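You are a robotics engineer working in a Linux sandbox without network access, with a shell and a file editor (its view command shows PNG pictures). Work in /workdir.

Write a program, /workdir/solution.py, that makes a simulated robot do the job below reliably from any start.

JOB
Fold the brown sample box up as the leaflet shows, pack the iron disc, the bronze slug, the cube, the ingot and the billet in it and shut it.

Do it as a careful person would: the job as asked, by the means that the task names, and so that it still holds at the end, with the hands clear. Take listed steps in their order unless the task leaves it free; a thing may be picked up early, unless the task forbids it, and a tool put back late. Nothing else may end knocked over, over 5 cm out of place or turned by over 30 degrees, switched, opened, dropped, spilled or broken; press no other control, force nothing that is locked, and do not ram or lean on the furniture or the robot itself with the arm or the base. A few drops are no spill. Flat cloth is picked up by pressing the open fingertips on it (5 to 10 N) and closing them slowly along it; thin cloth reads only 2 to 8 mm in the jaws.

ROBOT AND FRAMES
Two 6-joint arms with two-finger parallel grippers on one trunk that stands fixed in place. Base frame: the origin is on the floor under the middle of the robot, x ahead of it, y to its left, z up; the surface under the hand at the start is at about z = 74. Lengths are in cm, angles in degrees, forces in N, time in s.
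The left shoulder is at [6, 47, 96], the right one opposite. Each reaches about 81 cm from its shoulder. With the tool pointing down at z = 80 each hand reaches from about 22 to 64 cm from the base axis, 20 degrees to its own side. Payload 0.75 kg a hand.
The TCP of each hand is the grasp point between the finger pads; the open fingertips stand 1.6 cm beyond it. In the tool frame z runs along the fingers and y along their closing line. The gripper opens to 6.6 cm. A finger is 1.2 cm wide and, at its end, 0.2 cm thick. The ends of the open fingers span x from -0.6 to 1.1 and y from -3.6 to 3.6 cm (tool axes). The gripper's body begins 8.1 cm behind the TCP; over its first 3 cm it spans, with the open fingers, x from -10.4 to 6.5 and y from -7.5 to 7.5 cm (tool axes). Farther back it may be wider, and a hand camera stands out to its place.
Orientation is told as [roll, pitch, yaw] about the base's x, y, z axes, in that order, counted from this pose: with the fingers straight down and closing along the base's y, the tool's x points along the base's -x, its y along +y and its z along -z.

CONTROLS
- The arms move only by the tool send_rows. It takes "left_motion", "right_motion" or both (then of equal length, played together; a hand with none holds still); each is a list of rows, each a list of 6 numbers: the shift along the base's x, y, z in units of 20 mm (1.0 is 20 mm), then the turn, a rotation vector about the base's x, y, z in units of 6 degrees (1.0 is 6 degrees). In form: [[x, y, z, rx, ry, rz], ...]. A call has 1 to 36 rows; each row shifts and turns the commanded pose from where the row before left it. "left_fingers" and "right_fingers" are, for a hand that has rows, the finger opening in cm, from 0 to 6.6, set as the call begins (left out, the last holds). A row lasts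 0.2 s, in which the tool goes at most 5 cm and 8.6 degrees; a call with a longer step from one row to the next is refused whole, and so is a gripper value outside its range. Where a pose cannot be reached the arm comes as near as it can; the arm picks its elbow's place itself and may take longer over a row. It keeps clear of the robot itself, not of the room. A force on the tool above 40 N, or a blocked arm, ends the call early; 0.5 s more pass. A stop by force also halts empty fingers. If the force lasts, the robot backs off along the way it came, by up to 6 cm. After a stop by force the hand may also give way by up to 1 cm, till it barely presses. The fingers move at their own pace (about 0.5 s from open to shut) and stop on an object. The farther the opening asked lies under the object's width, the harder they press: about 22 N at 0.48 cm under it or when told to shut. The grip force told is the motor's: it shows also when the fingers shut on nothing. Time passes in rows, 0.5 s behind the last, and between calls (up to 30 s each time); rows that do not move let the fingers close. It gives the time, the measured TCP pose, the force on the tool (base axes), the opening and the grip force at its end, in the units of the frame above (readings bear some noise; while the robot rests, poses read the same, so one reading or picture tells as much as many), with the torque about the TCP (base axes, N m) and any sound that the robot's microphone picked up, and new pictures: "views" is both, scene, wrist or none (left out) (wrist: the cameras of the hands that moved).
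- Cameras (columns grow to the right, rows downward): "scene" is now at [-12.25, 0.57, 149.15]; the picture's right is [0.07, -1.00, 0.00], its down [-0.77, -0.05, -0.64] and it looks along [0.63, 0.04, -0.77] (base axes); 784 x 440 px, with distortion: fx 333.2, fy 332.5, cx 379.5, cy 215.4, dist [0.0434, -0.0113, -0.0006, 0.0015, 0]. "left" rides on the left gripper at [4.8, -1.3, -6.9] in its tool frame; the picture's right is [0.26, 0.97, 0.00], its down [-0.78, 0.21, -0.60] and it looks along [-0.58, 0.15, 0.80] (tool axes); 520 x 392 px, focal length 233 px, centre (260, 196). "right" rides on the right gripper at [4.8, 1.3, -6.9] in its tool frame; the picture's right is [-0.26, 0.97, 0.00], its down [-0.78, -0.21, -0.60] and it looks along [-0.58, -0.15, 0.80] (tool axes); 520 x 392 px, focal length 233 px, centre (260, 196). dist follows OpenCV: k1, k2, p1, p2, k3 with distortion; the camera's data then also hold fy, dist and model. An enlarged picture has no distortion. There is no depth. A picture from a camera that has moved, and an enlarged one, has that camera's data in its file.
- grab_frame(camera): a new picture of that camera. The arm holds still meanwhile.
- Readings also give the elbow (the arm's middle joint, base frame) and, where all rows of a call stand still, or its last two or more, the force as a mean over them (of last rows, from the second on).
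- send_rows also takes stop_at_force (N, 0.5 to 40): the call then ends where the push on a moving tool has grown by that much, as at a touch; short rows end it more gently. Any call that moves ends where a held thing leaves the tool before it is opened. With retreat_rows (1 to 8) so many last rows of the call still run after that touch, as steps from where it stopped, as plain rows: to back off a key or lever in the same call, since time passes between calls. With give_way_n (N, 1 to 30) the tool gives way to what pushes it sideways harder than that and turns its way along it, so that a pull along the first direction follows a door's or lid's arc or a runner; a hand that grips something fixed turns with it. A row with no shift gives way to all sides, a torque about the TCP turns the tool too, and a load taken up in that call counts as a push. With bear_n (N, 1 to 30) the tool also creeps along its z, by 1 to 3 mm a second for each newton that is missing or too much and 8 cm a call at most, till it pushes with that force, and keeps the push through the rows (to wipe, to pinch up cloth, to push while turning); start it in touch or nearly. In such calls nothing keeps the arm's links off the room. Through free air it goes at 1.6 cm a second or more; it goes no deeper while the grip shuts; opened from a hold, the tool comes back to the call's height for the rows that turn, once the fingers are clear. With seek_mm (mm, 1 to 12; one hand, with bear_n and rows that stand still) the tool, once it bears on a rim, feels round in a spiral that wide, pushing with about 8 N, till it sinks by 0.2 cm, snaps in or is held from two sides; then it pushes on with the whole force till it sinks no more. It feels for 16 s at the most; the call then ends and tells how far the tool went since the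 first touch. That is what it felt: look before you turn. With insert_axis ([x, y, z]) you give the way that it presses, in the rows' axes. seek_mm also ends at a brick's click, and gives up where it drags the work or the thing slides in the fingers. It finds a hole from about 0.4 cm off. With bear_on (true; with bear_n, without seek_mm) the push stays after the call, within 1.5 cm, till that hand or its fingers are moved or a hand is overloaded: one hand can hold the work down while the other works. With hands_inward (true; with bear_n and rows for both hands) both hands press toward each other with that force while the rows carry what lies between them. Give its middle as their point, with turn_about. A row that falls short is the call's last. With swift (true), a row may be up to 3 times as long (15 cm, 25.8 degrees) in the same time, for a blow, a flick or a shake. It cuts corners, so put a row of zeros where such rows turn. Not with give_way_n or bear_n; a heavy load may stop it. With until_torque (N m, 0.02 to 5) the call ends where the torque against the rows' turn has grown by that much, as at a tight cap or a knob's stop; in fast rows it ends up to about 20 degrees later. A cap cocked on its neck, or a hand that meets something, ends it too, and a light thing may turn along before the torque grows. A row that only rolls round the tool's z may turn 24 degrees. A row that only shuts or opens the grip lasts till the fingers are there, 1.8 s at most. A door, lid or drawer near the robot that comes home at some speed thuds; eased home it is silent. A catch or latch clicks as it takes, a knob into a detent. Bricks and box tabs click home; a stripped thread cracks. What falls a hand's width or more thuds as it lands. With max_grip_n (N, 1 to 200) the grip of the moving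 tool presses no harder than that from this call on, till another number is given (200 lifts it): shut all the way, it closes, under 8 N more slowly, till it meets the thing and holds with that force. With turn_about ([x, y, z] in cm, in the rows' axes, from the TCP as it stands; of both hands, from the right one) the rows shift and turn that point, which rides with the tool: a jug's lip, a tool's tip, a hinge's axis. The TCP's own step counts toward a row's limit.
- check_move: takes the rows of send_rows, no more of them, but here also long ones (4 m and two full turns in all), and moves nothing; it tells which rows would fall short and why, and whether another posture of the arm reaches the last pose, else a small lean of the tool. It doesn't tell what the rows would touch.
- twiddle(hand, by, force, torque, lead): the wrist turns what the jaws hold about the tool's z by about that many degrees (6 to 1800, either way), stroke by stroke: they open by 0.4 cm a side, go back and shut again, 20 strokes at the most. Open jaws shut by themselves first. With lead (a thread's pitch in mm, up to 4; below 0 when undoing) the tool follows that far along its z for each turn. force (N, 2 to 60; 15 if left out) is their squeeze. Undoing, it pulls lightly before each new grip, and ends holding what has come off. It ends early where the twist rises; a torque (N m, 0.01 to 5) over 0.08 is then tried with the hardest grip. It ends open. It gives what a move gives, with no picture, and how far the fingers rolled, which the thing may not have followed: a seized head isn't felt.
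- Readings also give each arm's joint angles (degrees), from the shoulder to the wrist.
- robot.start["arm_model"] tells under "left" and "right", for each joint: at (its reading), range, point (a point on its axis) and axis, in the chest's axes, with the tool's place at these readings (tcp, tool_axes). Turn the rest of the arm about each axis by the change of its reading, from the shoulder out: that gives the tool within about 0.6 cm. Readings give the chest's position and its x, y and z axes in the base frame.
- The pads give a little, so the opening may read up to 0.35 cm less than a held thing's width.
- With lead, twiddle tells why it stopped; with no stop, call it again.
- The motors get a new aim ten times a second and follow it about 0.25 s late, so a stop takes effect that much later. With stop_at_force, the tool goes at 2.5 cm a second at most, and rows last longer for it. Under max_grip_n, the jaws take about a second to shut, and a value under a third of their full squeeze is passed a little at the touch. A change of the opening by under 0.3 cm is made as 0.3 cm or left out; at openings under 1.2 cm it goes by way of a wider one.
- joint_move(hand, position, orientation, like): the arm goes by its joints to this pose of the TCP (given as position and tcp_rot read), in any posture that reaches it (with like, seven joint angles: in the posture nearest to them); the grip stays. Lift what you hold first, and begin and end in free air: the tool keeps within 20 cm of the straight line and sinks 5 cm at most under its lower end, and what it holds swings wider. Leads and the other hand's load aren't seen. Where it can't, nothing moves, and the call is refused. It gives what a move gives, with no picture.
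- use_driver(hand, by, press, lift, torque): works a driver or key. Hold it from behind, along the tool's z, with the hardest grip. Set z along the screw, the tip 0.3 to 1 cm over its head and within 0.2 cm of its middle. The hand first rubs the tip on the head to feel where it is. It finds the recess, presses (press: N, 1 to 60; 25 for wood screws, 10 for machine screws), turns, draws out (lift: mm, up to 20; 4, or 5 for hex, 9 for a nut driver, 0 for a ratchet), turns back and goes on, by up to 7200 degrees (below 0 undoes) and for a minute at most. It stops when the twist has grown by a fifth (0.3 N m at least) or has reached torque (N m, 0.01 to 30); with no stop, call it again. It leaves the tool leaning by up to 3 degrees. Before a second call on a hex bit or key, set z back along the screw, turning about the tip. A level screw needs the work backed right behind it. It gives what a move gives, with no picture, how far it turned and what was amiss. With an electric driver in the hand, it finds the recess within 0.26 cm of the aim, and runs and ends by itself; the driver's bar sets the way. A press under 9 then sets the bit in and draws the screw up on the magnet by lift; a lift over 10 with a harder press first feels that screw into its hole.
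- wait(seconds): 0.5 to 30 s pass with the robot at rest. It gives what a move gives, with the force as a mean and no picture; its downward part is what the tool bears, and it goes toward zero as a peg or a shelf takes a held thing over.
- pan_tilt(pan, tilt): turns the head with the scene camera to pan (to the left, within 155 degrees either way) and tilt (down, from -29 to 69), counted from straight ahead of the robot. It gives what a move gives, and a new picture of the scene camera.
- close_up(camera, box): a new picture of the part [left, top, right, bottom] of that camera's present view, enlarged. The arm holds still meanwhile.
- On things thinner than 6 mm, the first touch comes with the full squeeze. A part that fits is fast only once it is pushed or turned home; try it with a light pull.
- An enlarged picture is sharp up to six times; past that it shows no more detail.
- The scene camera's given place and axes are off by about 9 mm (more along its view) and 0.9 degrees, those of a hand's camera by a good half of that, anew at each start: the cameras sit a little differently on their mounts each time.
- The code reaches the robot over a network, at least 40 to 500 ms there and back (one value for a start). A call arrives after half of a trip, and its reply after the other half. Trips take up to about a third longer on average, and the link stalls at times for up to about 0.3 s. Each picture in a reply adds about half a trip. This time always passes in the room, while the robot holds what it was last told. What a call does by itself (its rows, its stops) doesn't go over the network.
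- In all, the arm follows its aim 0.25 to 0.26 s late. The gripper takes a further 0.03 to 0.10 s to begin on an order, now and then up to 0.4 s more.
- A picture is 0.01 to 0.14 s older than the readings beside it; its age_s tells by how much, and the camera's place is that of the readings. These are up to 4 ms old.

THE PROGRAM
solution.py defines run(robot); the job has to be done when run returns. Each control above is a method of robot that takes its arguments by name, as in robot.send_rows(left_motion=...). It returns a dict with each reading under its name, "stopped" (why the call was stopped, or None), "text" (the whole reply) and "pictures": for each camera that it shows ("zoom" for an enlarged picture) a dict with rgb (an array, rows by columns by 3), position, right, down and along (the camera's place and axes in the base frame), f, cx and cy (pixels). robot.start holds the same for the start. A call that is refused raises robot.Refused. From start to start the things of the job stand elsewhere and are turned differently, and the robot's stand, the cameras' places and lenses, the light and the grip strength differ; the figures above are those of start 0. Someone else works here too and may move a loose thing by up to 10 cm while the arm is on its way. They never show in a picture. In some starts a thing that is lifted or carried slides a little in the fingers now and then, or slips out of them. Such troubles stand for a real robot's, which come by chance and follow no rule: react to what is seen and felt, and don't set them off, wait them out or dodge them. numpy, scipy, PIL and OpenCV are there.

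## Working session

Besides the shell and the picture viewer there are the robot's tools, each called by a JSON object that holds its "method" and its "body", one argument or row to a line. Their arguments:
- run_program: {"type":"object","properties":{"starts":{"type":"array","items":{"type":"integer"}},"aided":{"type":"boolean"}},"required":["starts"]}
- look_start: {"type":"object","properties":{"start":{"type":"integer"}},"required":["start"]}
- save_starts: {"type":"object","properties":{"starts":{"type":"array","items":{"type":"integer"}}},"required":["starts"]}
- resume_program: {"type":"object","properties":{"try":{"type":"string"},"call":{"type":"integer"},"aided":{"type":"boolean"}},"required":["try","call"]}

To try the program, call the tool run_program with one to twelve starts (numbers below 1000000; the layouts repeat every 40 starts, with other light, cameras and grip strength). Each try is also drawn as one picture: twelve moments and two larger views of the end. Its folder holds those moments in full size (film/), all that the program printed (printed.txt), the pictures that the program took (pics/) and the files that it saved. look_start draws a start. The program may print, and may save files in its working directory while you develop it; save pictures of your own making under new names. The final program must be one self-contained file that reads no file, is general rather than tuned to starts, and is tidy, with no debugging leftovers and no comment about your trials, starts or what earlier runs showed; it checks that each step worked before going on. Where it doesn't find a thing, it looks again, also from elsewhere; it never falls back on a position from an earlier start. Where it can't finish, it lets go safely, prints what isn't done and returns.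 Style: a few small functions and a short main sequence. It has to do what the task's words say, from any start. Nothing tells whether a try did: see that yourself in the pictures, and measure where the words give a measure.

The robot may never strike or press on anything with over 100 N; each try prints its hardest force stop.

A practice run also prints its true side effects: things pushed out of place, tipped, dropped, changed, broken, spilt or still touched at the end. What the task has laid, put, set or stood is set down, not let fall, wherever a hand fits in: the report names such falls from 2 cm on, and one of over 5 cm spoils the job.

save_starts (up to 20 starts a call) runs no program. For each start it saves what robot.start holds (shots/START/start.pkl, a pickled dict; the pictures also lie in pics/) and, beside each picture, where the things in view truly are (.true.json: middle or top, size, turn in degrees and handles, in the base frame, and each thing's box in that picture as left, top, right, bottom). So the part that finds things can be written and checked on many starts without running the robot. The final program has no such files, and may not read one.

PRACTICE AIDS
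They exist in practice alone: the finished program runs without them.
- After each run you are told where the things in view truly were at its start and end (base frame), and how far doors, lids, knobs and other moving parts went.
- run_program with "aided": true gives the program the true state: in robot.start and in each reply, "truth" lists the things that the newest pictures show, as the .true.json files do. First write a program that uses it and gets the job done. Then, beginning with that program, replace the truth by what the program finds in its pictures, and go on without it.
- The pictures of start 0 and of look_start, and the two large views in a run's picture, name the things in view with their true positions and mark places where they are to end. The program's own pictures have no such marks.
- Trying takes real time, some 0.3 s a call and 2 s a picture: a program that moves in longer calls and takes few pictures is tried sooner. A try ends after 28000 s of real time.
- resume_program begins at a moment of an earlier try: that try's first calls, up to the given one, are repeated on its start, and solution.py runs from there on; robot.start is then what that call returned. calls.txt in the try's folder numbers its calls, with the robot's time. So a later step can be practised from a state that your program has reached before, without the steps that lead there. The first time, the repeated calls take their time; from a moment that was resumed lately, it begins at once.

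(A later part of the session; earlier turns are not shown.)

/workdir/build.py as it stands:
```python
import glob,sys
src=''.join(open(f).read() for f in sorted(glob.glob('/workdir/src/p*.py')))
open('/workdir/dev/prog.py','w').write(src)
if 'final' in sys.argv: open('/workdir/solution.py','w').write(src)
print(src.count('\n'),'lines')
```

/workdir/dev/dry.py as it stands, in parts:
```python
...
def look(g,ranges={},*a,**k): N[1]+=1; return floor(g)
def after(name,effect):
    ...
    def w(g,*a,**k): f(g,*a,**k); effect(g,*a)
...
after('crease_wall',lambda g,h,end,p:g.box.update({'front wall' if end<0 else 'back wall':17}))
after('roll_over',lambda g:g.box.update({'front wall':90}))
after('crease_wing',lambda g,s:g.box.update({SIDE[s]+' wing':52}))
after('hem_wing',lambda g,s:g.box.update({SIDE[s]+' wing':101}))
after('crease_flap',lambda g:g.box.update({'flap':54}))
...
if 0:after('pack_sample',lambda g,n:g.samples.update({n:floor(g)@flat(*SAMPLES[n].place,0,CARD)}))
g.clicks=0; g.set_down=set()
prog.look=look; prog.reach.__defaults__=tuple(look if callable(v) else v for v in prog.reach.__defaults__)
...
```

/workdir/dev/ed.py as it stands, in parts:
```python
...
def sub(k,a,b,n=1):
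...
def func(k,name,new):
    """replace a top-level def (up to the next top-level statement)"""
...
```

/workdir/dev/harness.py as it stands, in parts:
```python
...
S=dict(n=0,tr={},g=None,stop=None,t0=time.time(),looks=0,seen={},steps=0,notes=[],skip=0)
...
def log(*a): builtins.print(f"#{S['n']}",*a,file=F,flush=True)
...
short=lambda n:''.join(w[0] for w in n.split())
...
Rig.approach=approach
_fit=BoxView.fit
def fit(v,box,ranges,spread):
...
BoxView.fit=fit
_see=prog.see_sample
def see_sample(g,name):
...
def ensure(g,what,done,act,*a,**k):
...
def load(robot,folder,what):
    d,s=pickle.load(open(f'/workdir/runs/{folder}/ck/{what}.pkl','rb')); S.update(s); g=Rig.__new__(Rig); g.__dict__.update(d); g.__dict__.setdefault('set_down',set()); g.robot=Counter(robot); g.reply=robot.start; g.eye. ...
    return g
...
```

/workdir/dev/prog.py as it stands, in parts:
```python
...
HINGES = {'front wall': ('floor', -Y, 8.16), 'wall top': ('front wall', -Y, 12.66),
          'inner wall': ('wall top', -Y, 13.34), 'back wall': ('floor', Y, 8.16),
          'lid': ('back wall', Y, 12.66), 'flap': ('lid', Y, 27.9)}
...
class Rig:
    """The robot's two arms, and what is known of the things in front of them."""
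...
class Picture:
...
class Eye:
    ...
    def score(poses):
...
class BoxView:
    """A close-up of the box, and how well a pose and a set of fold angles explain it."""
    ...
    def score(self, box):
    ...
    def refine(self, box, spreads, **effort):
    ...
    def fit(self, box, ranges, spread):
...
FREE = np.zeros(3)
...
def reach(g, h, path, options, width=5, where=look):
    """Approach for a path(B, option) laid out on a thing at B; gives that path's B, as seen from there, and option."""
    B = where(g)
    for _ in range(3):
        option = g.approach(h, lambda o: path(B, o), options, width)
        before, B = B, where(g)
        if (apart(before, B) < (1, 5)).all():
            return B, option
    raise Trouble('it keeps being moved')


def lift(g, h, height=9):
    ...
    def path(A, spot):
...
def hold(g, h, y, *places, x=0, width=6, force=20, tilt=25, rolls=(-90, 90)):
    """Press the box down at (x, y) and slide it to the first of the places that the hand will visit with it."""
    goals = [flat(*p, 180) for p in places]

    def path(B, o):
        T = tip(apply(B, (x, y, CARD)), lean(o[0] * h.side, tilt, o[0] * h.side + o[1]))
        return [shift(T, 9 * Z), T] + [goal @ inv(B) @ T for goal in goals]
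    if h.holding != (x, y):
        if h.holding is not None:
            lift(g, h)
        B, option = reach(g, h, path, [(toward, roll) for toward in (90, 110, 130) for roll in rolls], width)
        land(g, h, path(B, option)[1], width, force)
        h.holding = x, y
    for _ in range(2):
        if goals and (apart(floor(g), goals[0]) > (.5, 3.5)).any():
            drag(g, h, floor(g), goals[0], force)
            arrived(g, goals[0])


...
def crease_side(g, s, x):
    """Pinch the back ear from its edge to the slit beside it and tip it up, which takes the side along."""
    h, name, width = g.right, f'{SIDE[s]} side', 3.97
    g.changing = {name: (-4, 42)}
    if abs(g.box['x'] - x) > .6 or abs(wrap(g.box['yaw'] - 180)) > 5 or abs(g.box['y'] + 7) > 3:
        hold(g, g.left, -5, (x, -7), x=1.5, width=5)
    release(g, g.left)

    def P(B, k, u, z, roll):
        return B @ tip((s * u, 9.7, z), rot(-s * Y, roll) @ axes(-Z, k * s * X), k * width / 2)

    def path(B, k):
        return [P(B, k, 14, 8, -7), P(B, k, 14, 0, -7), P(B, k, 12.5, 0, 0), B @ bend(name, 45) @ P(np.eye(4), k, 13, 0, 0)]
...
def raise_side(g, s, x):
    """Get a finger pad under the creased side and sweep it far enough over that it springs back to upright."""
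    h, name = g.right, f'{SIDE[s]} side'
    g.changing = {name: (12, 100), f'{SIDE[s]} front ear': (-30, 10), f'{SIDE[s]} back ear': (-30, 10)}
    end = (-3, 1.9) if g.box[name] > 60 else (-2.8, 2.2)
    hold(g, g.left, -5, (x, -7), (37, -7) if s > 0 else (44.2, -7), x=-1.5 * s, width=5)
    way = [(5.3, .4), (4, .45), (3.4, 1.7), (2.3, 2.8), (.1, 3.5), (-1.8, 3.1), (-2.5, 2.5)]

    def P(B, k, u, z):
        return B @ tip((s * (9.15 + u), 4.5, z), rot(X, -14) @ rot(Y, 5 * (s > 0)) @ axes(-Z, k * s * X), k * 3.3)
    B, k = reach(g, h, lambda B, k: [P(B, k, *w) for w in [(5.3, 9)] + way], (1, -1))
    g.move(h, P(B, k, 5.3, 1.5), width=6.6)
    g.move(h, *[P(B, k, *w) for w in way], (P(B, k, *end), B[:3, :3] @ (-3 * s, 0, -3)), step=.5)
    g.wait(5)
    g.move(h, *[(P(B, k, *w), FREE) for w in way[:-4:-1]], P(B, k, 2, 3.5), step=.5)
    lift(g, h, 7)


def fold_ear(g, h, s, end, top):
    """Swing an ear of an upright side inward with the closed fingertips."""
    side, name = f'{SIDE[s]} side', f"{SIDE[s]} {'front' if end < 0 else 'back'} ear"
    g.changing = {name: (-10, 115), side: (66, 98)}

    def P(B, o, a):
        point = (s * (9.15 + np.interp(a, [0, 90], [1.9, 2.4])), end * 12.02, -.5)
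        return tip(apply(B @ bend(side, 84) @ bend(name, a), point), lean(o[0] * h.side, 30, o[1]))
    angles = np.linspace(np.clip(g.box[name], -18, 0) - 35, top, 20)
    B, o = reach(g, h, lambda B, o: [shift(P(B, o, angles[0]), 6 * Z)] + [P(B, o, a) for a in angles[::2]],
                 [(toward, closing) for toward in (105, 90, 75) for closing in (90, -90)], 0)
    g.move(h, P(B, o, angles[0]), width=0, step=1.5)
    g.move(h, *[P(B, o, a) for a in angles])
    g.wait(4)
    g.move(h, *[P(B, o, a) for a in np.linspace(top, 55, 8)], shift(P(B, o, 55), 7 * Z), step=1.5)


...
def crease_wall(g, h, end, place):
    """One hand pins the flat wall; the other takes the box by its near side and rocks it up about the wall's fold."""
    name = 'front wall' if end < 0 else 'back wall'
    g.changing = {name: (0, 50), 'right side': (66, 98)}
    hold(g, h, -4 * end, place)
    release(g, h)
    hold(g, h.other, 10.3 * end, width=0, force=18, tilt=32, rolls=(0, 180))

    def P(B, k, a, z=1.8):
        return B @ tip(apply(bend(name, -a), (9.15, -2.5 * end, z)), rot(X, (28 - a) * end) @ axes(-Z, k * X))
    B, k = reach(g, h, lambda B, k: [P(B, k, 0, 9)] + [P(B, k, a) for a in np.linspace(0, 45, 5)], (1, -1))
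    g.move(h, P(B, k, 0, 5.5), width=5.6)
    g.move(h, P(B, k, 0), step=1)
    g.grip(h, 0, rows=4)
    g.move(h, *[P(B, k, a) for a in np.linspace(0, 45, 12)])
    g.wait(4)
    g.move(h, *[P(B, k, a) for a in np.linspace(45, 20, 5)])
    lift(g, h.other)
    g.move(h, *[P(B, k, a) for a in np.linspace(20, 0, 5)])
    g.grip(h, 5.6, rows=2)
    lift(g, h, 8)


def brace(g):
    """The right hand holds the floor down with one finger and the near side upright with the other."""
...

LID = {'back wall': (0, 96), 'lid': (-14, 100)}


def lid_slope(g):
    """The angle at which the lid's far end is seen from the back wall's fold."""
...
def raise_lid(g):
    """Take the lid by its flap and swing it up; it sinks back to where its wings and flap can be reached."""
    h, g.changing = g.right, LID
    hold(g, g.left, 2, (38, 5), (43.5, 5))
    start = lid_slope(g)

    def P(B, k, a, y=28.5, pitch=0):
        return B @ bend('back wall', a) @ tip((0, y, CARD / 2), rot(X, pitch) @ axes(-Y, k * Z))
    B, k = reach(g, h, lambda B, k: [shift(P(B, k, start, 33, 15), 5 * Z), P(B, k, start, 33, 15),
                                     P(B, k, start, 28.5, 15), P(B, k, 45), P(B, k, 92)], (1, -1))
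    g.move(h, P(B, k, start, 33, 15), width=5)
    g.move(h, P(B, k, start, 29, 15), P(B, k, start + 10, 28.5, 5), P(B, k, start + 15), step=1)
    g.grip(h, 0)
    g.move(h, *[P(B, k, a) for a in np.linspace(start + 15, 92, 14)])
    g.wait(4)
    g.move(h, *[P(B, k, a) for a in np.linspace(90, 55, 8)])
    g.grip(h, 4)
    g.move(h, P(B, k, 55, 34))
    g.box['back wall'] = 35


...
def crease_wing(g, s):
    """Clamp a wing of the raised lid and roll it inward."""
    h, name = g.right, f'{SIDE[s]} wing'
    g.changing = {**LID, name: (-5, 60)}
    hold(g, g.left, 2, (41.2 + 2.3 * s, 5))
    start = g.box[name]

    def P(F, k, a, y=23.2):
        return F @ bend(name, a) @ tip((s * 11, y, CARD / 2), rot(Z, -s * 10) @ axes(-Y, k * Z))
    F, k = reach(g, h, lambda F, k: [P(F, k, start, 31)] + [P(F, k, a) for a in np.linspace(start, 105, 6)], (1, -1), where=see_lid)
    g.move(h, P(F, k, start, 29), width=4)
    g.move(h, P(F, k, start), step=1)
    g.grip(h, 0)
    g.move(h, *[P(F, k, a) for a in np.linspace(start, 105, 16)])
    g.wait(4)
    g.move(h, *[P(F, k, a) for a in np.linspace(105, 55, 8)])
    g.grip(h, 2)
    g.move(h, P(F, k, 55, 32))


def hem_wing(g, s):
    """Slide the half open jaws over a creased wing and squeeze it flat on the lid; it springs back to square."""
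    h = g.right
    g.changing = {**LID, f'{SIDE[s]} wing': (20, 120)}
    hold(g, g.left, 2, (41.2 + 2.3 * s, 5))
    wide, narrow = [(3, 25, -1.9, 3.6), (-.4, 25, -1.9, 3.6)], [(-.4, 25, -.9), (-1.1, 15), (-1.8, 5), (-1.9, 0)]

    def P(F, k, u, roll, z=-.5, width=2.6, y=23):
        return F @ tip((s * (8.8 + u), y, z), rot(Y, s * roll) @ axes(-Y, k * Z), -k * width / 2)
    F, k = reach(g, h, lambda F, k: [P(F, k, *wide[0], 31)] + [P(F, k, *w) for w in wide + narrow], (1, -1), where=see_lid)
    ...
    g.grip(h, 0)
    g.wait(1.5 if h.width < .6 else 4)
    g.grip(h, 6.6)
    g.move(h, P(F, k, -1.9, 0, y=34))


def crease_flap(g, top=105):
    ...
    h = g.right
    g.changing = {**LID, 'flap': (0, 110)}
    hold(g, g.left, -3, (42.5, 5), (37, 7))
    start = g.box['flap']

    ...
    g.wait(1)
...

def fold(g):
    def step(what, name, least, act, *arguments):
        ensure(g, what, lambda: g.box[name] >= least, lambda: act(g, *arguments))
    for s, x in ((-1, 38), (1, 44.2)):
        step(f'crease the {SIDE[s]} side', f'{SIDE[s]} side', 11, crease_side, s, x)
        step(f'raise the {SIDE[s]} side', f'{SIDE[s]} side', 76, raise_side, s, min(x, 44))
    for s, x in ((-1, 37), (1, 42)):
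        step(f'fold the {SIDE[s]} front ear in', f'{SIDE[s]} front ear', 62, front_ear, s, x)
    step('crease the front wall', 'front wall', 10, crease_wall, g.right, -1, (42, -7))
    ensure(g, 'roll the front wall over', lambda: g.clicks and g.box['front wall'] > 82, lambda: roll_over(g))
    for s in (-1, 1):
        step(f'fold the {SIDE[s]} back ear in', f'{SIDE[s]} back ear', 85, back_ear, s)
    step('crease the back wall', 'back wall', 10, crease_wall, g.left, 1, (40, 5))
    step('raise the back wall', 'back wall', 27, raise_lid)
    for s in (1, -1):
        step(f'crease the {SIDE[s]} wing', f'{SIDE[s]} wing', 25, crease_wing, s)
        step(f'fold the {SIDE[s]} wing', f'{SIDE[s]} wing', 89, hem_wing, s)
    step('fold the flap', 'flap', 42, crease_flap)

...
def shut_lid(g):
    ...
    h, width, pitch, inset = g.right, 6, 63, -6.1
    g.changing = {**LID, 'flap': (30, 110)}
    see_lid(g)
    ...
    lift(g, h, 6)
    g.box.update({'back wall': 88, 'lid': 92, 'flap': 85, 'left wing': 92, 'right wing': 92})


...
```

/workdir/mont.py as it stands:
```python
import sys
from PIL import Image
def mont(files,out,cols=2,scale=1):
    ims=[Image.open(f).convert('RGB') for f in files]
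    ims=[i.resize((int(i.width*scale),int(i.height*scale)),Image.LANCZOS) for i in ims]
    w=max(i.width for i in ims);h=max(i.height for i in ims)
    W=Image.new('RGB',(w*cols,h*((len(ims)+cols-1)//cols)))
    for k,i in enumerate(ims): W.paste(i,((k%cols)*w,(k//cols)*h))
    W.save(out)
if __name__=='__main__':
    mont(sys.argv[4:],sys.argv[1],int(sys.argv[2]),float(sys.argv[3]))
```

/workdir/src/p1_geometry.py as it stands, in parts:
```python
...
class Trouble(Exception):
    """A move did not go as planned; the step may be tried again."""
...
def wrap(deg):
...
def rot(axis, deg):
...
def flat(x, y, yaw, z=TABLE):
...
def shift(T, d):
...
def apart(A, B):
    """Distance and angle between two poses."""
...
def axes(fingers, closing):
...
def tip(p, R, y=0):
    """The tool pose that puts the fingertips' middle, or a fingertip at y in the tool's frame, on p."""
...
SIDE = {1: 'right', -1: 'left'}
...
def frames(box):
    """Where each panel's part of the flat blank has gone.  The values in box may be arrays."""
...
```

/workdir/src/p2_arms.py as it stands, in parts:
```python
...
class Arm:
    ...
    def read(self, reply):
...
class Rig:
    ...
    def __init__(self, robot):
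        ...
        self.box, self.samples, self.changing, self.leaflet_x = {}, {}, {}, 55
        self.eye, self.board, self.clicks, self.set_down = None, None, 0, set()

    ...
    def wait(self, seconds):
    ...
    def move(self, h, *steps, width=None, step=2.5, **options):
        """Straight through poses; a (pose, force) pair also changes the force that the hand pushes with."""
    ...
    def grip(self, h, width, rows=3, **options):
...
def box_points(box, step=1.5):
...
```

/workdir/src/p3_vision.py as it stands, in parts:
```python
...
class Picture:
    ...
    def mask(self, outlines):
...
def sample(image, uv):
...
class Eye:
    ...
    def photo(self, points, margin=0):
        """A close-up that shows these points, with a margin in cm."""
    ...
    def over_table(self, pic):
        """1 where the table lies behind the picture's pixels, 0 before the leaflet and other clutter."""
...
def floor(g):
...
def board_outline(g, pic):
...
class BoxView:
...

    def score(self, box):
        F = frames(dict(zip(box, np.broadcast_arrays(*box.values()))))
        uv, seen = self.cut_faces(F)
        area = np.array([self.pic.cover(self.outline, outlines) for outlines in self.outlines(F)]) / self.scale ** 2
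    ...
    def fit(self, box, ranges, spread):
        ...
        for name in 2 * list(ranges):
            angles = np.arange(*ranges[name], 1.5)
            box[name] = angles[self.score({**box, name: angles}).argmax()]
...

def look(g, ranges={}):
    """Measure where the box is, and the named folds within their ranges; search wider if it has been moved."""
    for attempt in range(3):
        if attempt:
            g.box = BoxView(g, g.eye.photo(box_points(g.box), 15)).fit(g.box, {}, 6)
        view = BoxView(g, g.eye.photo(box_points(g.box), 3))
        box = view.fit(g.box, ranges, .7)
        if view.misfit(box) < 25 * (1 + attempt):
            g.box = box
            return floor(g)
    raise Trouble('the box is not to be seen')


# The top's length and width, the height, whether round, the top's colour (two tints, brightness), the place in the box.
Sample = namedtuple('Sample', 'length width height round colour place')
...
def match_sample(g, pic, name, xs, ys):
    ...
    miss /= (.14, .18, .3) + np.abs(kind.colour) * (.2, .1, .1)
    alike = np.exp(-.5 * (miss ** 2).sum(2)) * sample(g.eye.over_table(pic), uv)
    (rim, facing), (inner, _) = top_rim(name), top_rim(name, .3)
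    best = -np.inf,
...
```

```bash
cd /workdir && grep -h " sample \| board \[" runs/096_start3/log.txt | sed -n '3,20p' | cut -c1-80 | tr -s ' ' | tr '\n' ';'; echo; cat dev/prof.py | head -30; cat dev/ov.py | head -20
```

```text
#60 sample iron disc [34.36 9.34 75. ] [-0.84 -0.36];#61 sample bronze slug [37.66 17.84 75. ] [-0.74 -0.26];#62 sample cube [28.76 15.74 75. ] [-0.94 -0.26];#63 sample ingot [32.16 24.14 75. ] [-0.74 -0.26];#64 sample billet [23.36 22.04 75. ] [-0.74 -0.26];#66 board [31.79 18.45] 41 [-0.81 -0.25];#69 board [31.79 18.5 ] 41 [-0.81 -0.2 ];#79 sample iron disc [34.26 9.34 75. ] [-0.94 -0.36];#80 sample bronze slug [35.76 20.44 75. ] [-0.84 -0.36];#81 sample cube [28.81 15.69 75. ] [-0.89 -0.31];#82 sample ingot [32.11 24.08 75. ] [-0.79 -0.32];#83 sample billet [23.31 21.99 75. ] [-0.79 -0.31];#85 board [31.8 18.45] 41 [-0.8 -0.25];#88 board [31.82 18.45] 41 [-0.78 -0.25];#97 board [40.52 32.51] 46 [-0.68 -0.19];#516 sample iron disc [43.83 23.63 75. ] [-0.77 -0.27];#518 sample bronze slug [44.33 34.83 75. ] [-0.67 -0.27];#520 sample cube [37.73 29.43 75. ] [-0.77 -0.27];
"""prof.py run start n hinge...: score profile"""
import sys,pickle,glob; sys.path.insert(0,'/workdir/dev')
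from prog import *
np.set_printoptions(precision=1,suppress=True,linewidth=200)
def load(r,s,n):
    d=f'/workdir/runs/{int(r):03d}_start{s}'; L=pickle.load(open(f'{d}/looks/{int(n):04d}.pkl','rb'))
    g=Rig.__new__(Rig); g.__dict__.update(pickle.load(open(glob.glob(d+'/ck/*')[0],'rb'))[0]); g.box=dict(L['before']); g.board=L['board']
    return g,L,BoxView(g,Picture(L['pic'],L['camera']))
if __name__=='__main__':
    g,L,v=load(*sys.argv[1:4]); box=dict(L['after'])
    box.update({n:t['now'] for n,t in L['truth'].items() if n in HINGES})
    for name in sys.argv[4:]:
        a=np.arange(-20,150,5.); s=v.score({**box,name:a}); print(name,round(box[name]),dict(zip(a.astype(int).tolist(),(s-s.max()).round().astype(int).tolist())).items().__repr__().replace(', ',':').replace('):(',' '))
"""ov.py run start n...: montage of saved looks with the fitted model drawn (-n: without)"""
import sys,pickle,glob; sys.path.insert(0,'/workdir/dev')
from prog import *
def draw(L,box,scale=1,lines=True):
    pic=Picture(L['pic'],L['camera']); im=cv2.cvtColor(L['pic']['rgb'],cv2.COLOR_RGB2BGR).copy(); F=frames(box)
    if lines:
        for name,o in PARTS: cv2.polylines(im,[np.int32(pic.project(apply(F[name],np.c_[o,[CARD/2]*len(o)]))*16)],True,(0,0,255),1,cv2.LINE_AA,4)
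    return cv2.resize(im,None,fx=scale,fy=scale,interpolation=cv2.INTER_AREA)
if __name__=='__main__':
    a=[x for x in sys.argv[1:] if x[0]!='-']; ims=[]; r,s=a[:2]
    for n in a[2:]:
        if ':' in n: s,n=n.split(':')
        L=pickle.load(open(f'/workdir/runs/{int(r):03d}_start{s}/looks/{int(n):04d}.pkl','rb')); im=draw(L,L['after'],1,'-n' not in sys.argv); cv2.putText(im,f'{s}:{n}',(5,20),0,.7,(255,255,0),2); ims.append(im)
    ims+=[ims[0]*0]*(len(ims)%2)
    cv2.imwrite('/tmp/m.png',np.vstack([np.hstack(ims[i:i+2]) for i in range(0,len(ims),2)]))
```

```bash
cd /workdir && cat > dev/bench.py <<'E'
import sys,pickle,glob,re,os; sys.path.insert(0,'/workdir/dev')
from prog import *
def cases(runs,want):
    for r in runs:
        for d in sorted(glob.glob(f'/workdir/runs/{r:03d}_start*')):
            g=Rig.__new__(Rig); g.__dict__.update(pickle.load(open(d+'/ck/crease the left side.pkl','rb'))[0])
            for f in sorted(glob.glob(d+'/looks/*.pkl')):
                L=pickle.load(open(f,'rb'))
                if want(L):
                    g.box=dict(L['before']); g.board=L['board']
                    yield d.split('start')[1]+':'+str(int(f[-8:-4])),g,L,BoxView(g,Picture(L['pic'],L['camera']))
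if __name__=='__main__':
    want=lambda L:'right side' in L['ranges'] and 'right back ear' in L['ranges'] and 'right front ear' in L['ranges'] and 'right side' in L['truth'] and L['truth']['right side']['now']<100
    for n,g,L,v in cases((95,96),want):
        a=L['after']; b=v.fit({**L['before'],'right side':82},L['ranges'],.7); t=L['truth']
        T=v.refine({**a,**{k:x['now'] for k,x in t.items() if k in HINGES}},dict(x=.3,y=.3,yaw=1))
        s=lambda b:v.score({k:np.array([x]) for k,x in b.items()})[0]
        print(n,'true %.0f %.0f'%(t['right side']['now'],t['right front ear']['now']),*['| %.0f %.0f x%.2f s%.0f'%(q['right side'],q['right front ear'],q['x']-T['x'],s(q)-s(T)) for q in (a,b)])
E
python3 dev/bench.py; python3 dev/ov.py 96 3 202 1:195 -n
```

```text
0:212 true 85 -6 | 85 -5 x-0.01 s8 | 85 -5 x-0.01 s8
18:223 true 84 -1 | 84 -1 x-0.01 s8 | 84 -1 x-0.01 s8
3:204 true 87 -13 | 87 -13 x-0.03 s7 | 87 -13 x-0.02 s7
0:184 true 82 -1 | 72 -19 x0.90 s-83 | 83 -1 x-0.03 s13
0:201 true 88 -18 | 89 -18 x-0.04 s5 | 88 -20 x0.05 s-6
1:195 true 81 -1 | 35 -6 x1.46 s-95 | 82 -1 x-0.03 s13
1:213 true 88 -18 | 56 7 x-0.03 s-62 | 89 -18 x-0.04 s14
1:227 true 88 -18 | 88 -18 x-0.01 s4 | 89 -18 x-0.02 s3
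13:195 true 82 -3 | 50 -4 x1.04 s-116 | 83 -3 x-0.01 s9
13:212 true 85 -8 | 86 -8 x-0.02 s7 | 86 -8 x-0.02 s7
15:202 true 82 -2 | 83 -1 x-0.04 s10 | 83 -1 x-0.04 s10
3:202 true 81 -1 | 44 -2 x1.55 s-92 | 82 -0 x-0.05 s15
3:216 true 86 -12 | 87 -12 x-0.01 s4 | 87 -13 x-0.02 s3
5:196 true 82 -1 | 78 -5 x0.32 s-43 | 83 -0 x-0.06 s14
6:197 true 81 -1 | 74 -16 x0.68 s-66 | 81 -1 x-0.00 s19
6:211 true 88 -16 | 88 -16 x-0.03 s11 | 87 -17 x0.04 s3
8:222 true 82 -1 | 82 -1 x-0.03 s4 | 82 -1 x-0.03 s3
```

View /tmp/m.png

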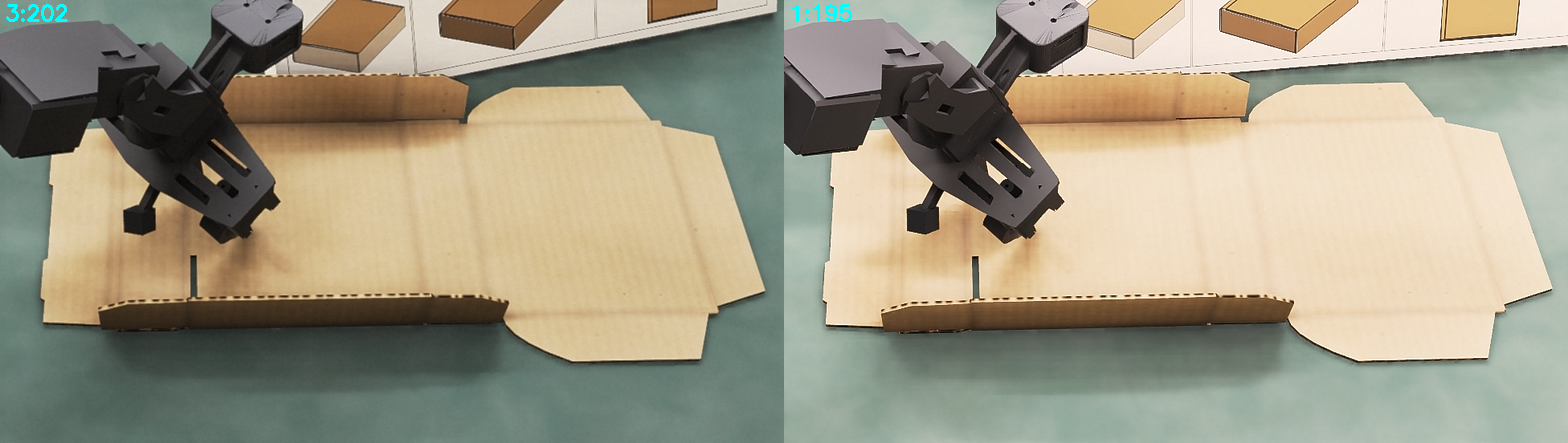

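```bash
cd /workdir && python3 - <<'E'
import sys; sys.path.insert(0,'dev')
from ed import *
sub(2,"self.eye, self.board, self.clicks, self.set_down = None, None, 0, set()","self.eye, self.board, self.clicks, self.felt = None, None, 0, set()")
sub(7,"g.set_down","g.felt",0)
sub('dev/dry.py',"g.set_down","g.felt"); sub('dev/harness.py',"'set_down'","'felt'")
sub(3,"angles = np.arange(*ranges[name], 1.5)","angles = np.arange(ranges[name][0], ranges[name][-1], 1.5)")
sub(3,"""    def score(self, box):
        F = frames(dict(zip(box, np.broadcast_arrays(*box.values()))))
""","""    def score(self, box):
        F = frames(dict(zip(box, np.broadcast_arrays([0], *box.values())[1:])))
""")
func(3,'look','''def look(g, ranges={}):
    """Measure where the box is, and the named folds, given as (least, likely, most); search wider if it was moved."""
    likely = {name: angles[1] for name, angles in ranges.items() if angles[1] != g.box[name]}
    for attempt in range(3):
        if attempt:
            g.box = BoxView(g, g.eye.photo(box_points(g.box), 15)).fit(g.box, {}, 6)
        guesses = [g.box] + [{**g.box, **likely}] * bool(likely)
        view = BoxView(g, g.eye.photo(np.vstack([box_points(guess) for guess in guesses]), 3))
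        box = max((view.fit(guess, ranges, .7) for guess in guesses), key=view.score)
        if view.misfit(box) < 25 * (1 + attempt):
            g.box = box
            return floor(g)
    raise Trouble('the box is not to be seen')
''')
sub(3,"alike = np.exp(-.5 * (miss ** 2).sum(2)) * sample(g.eye.over_table(pic), uv)",
"""alike = np.exp(-.5 * (miss ** 2).sum(2))
    alike *= sample(np.maximum(g.eye.over_table(pic), pic.mask([board_outline(g, pic)])), uv)""")
sub(5,"""    for _ in range(2):
        if goals and""","""    for _ in range(3):
        if goals and""")
sub(6,"{name: (-4, 42)}","{name: (-4, 20, 42)}")
sub(6,"{name: (12, 100), f'{SIDE[s]} front ear': (-30, 10), f'{SIDE[s]} back ear': (-30, 10)}","{name: (12, 82, 100), f'{SIDE[s]} front ear': (-30, -1, 10), f'{SIDE[s]} back ear': (-30, -1, 10)}")
sub(6,"{name: (-10, 115), side: (66, 98)}","{name: (-10, .6 * top - 2, 115), side: (66, g.box[side], 98)}")
sub(6,"{name: (0, 50), 'right side': (66, 98)}","{name: (0, 17, 50)}")
sub(6,"(37, -7) if s > 0 else (44.2, -7)","(37, -7) if s > 0 else (44.5, -7)")
sub(6,"(1, 44.2)","(1, 44.5)")
sub(6,"raise_side, s, min(x, 44))","raise_side, s, x)")
func(6,'roll_over','''def at_wall(B, k, u, z, tilt=0, width=0):
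    """The tool pose that has the inner fingertip u outside the front wall's fold and z over the table."""
    return B @ tip((0, -8.16 - u, z), rot(X, tilt) @ axes(-Z, -k * Y), -k * width / 2)


def latch(g, h, B, k):
    """Squeeze the two layers of the front wall together, then press their top till the tabs click into the slots."""
    def P(*place):
        return at_wall(B, k, *place)
    outward = -B[:3, 1]
    g.move(h, (P(-.5, 1.4), FREE))
    g.grip(h, 2.8, rows=2)
    g.move(h, P(-1.1, 1.2), (P(-1.1, .2), -5 * Z), step=.4)
    g.move(h, (P(-1.1, .3), FREE))
    g.grip(h, 0, rows=5)
    for u, force in ((-.9, 5), (-.6, 10), (-.4, 14), (-.3, 18)):
        if h.width > 1.1:
            g.move(h, *[(P(u, .4), force * outward)] * 3, step=.3)
    g.move(h, (P(-.5, .4), FREE), width=1.5)
    g.move(h, P(-.5, 1.5), step=.3)
    g.move(h, *[(P(-.4, 1.5), 8 * outward)] * 5, width=0)
    g.move(h, *[(P(-.4, .9), 8 * outward - 18 * Z)] * 3, step=.15)
    g.move(h, (P(-.4, 1.3), FREE))
    g.grip(h, 5, rows=2)
    lift(g, h)
    g.move(h, P(-1.8, 7, 35), width=0)
    g.move(h, P(-1.8, 4, 35), step=.4)
    g.move(h, *[(P(-1.8, 3.8, 35), -20 * Z)] * 6)
    lift(g, h)


def roll_over(g):
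    """Lift the front wall and roll its end over the ears; one that is bent already is stood up with the outer finger."""
    h, g.clicks = g.left, 0
    names = 'front wall', 'wall top', 'inner wall', 'left front ear', 'right front ear', 'left side', 'right side'
    g.changing = dict.fromkeys(names[:3], (0, 89, 110))
    if (apart(floor(g), flat(42, -7, 180)) > (1.2, 6)).any():
        hold(g, g.right, 4, (42, -7))
        lift(g, g.right)
    brace(g)
    if 'wall top' in g.felt:
        first, then, up = 3.3, 3.3, [(4, 5.9, 50), (-1.7, 5.9, 50)]
        over = [(-2.5, 4.8, 25), (-2.8, 3.4, 10)]
    else:
        first, then, up = 0, 5, [(10.6, 1.4, 30), (9, 1.5, 30), (7.9, 3.6, 30), (6, 5.8, 30), (3.2, 7.2, 25), (2.2, 7.3, 20)]
        over = [(0, 7.8, 18), (-1.6, 7.3, 15), (-2.6, 6.3, 12), (-3, 4.8, 8), (-2.9, 3.4, 5)]

    def path(B, k):
        start = at_wall(B, k, *up[0], first)
        return [shift(start, 6 * Z)] + [at_wall(B, k, *w, first) for w in up] + [at_wall(B, k, -2.8, 1.2, 0, then)]
    B, k = reach(g, h, path, (1, -1))
    g.move(h, shift(path(B, k)[1], 1.6 * Z), width=first)
    g.move(h, *path(B, k)[1:-1], step=.7)
    g.felt.add('wall top')
    over += [(-2.8, 2.2, 3), (-2.8, 1.4, 0)]
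    g.move(h, *[(at_wall(B, k, *w, then), -3 * Z * (w[1] < 7)) for w in over], width=then, step=.5)
    latch(g, h, B, k)
    if g.clicks:
        g.felt.add('inner wall')
        g.box.update(dict.fromkeys(names, 89.5))
        g.changing = {}
    g.move(g.right, (g.right.aim, FREE))
    g.grip(g.right, 6.6, rows=2, max_grip_n=200)
    lift(g, g.right)
''')
sub(6,"lambda: g.clicks and g.box['front wall'] > 82","lambda: 'inner wall' in g.felt")
sub(6,"""LID = {'back wall': (0, 96), 'lid': (-14, 100)}


""","")
sub(6,"    h, g.changing = g.right, LID\n","    h, g.changing = g.right, {'back wall': (0, 34, 96)}\n")
sub(6,"    g.box['back wall'] = 35\n","")
func(6,'see_lid','''def tilting(g):
    return {'back wall': (g.box['back wall'] - 16, g.box['back wall'], g.box['back wall'] + 17)}


def see_lid(g):
    look(g, tilting(g))
    return frames(g.box)['lid']
''')
sub(6,"{**LID, name: (-5, 60)}","{**tilting(g), name: (-5, 52, 65)}")
sub(6,"""    h = g.right
    g.changing = {**LID, f'{SIDE[s]} wing': (20, 120)}
""","""    h, name = g.right, f'{SIDE[s]} wing'
    g.changing = {**tilting(g), name: (20, 98, 110)}
""")
sub(6,"""    g.wait(1.5 if h.width < .6 else 4)
""","""    if .15 < h.width < 1:
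        g.felt.add(name)
    g.wait(1.5 if h.width < .6 else 4)
""")
sub(6,"{**LID, 'flap': (0, 110)}","{**tilting(g), 'flap': (0, 56, 110)}")
sub(6,"""        step(f'fold the {SIDE[s]} wing', f'{SIDE[s]} wing', 89, hem_wing, s)
""","""        ensure(g, f'fold the {name}', lambda: name in g.felt and g.box[name] > 86, lambda: hem_wing(g, s))
""")
sub(6,"""        step(f'crease the {SIDE[s]} wing', f'{SIDE[s]} wing', 25, crease_wing, s)
""","""        name = f'{SIDE[s]} wing'
        step(f'crease the {name}', name, 25, crease_wing, s)
""")
sub(6,"'front wall', 10, crease_wall","'front wall', 9, crease_wall")
sub(6,"'back wall', 10, crease_wall","'back wall', 9, crease_wall")
sub(6,"'back wall', 27, raise_lid","'back wall', 26, raise_lid")
sub(7,"{**LID, 'flap': (30, 110)}","{'back wall': (0, 87, 96), 'lid': (-3, 94, 100), 'flap': (30, 85, 110)}")
sub(7,"    g.box.update({'back wall': 88, 'lid': 92, 'flap': 85, 'left wing': 92, 'right wing': 92})\n","")
sub('dev/dry.py',"after('hem_wing'","after('shut_lid',lambda g:g.box.update({'back wall':87,'lid':94}))\nafter('raise_lid',lambda g:g.box.update({'back wall':34}))\nafter('hem_wing'")
s=open('dev/harness.py').read()
a=s.index("_fit=BoxView.fit"); b=s.index("_see=prog.see_sample")
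s=s[:a]+'''_mis=BoxView.misfit
def misfit(v,b):
    m=_mis(v,b); T=S['tr']; S['looks']+=1; o=''; f=sys._getframe(1).f_locals; ranges=f['ranges']; g=S['g']
    if 'box' in S['fresh']: o+='d'+str(np.array([b['x']-T['box']['centre'][0],b['y']-T['box']['centre'][1],wrap(b['yaw']-T['box']['yaw'])]))+(' TILT %s'%T['box']['tilt'])*int(T['box']['tilt']>0)
    for n in HINGES:
        if n in S['fresh'] and (n in ranges or abs(b[n]-T[n]['now'])>5 and abs(T[n]['now']-S['seen'].get(n,0))>2): o+=' %s %.0f/%.0f%s'%(short(n),b[n],T[n]['now'],'!'*int(abs(b[n]-T[n]['now'])>6)); S['seen'][n]=T[n]['now']
        elif n in ranges: o+=' %s %.0f/?'%(short(n),b[n])
    log('look %.1f %.1f %.1f'%(b['x'],b['y'],b['yaw']),o,'mis %.1f'%m)
    os.makedirs('looks',exist_ok=True)
    if ranges or m>18: pickle.dump(dict(pic={k:x for k,x in g.reply['pictures']['zoom'].items()},camera=v.pic.camera,before=g.box,ranges=ranges,after=b,board=g.board,truth={n:T[n] for n in S['fresh']}),open('looks/%04d.pkl'%S['n'],'wb'))
    return m
BoxView.misfit=misfit
'''+s[b:]
open('dev/harness.py','w').write(s)
E
grep -n "LID" src/*.py; python3 build.py && python3 dev/dry.py 093_start18 2>&1| tail -4
python3 - <<'E'
import sys; sys.path.insert(0,'/workdir/dev')
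from bench import *
E=[]
for n,g,L,v in cases((95,96),lambda L:'back wall' in L['ranges'] and 'back wall' in L['truth'] and 20<L['truth']['back wall']['now']<45 and L['before']['back wall']>20):
    t=L['truth']['back wall']['now']; r={k:(x[0],x[1]) for k,x in L['ranges'].items() if k!='lid'}
    e=[v.fit({**L['after'],'lid':l},r,.7)['back wall']-t for l in (0,-1.3)]
    E.append([L['after']['back wall']-t]+e)
E=np.array(E); print(len(E),E.mean(0),E.std(0),abs(E).max(0))
E
python3 mont.py /tmp/m.png 3 0.5 $(ls runs/096_start5/pics/*_zoom.png | tail -4 | head -3)
```

```text
src/p1_geometry.py:178:SOLIDS = [(name, prism(outline, CARD)) for name, outline in PARTS]
src/p3_vision.py:125:        warmth[pic.mask(pic.project(apply(frames(g.box)[name], solid)) for name, solid in SOLIDS) > 0] = 0
src/p3_vision.py:151:    things = pic.mask([pic.project(apply(floor(g), solid)) for _, solid in SOLIDS] + [board_outline(g, pic)])
src/p3_vision.py:189:        return zip(*[self.pic.project(apply(F[name], solid)) for name, solid in SOLIDS])
1469 lines
fold the left back ear in [133, 38]; fold the right back ear in [144, 44];    margin 7.4 right fold_ear
crease the back wall [150, 47];    margin 6.1 left crease_wall
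raise the back wall [176, 54];    margin 5.6 right raise_lid
crease the right wing [191, 60]; fold the right wing [203, 64]; crease the left wing [212, 67]; fold the left wing [224, 71]; fold the flap [233, 74]; pack the iron disc [255, 81]; pack the bronze slug [265, 84]; pack the cube [275, 87]; pack the ingot [285, 90]; pack the billet [295, 93]; push the box aside [305, 96]; shut the lid [312, 99]; put the board back [321, 103]; done [329, 104]
141 [-0.52466082 -1.3262043  -0.43649218] [5.38036171 2.65918147 2.45124267] [53.01518973 29.94495319 25.76343771]
```

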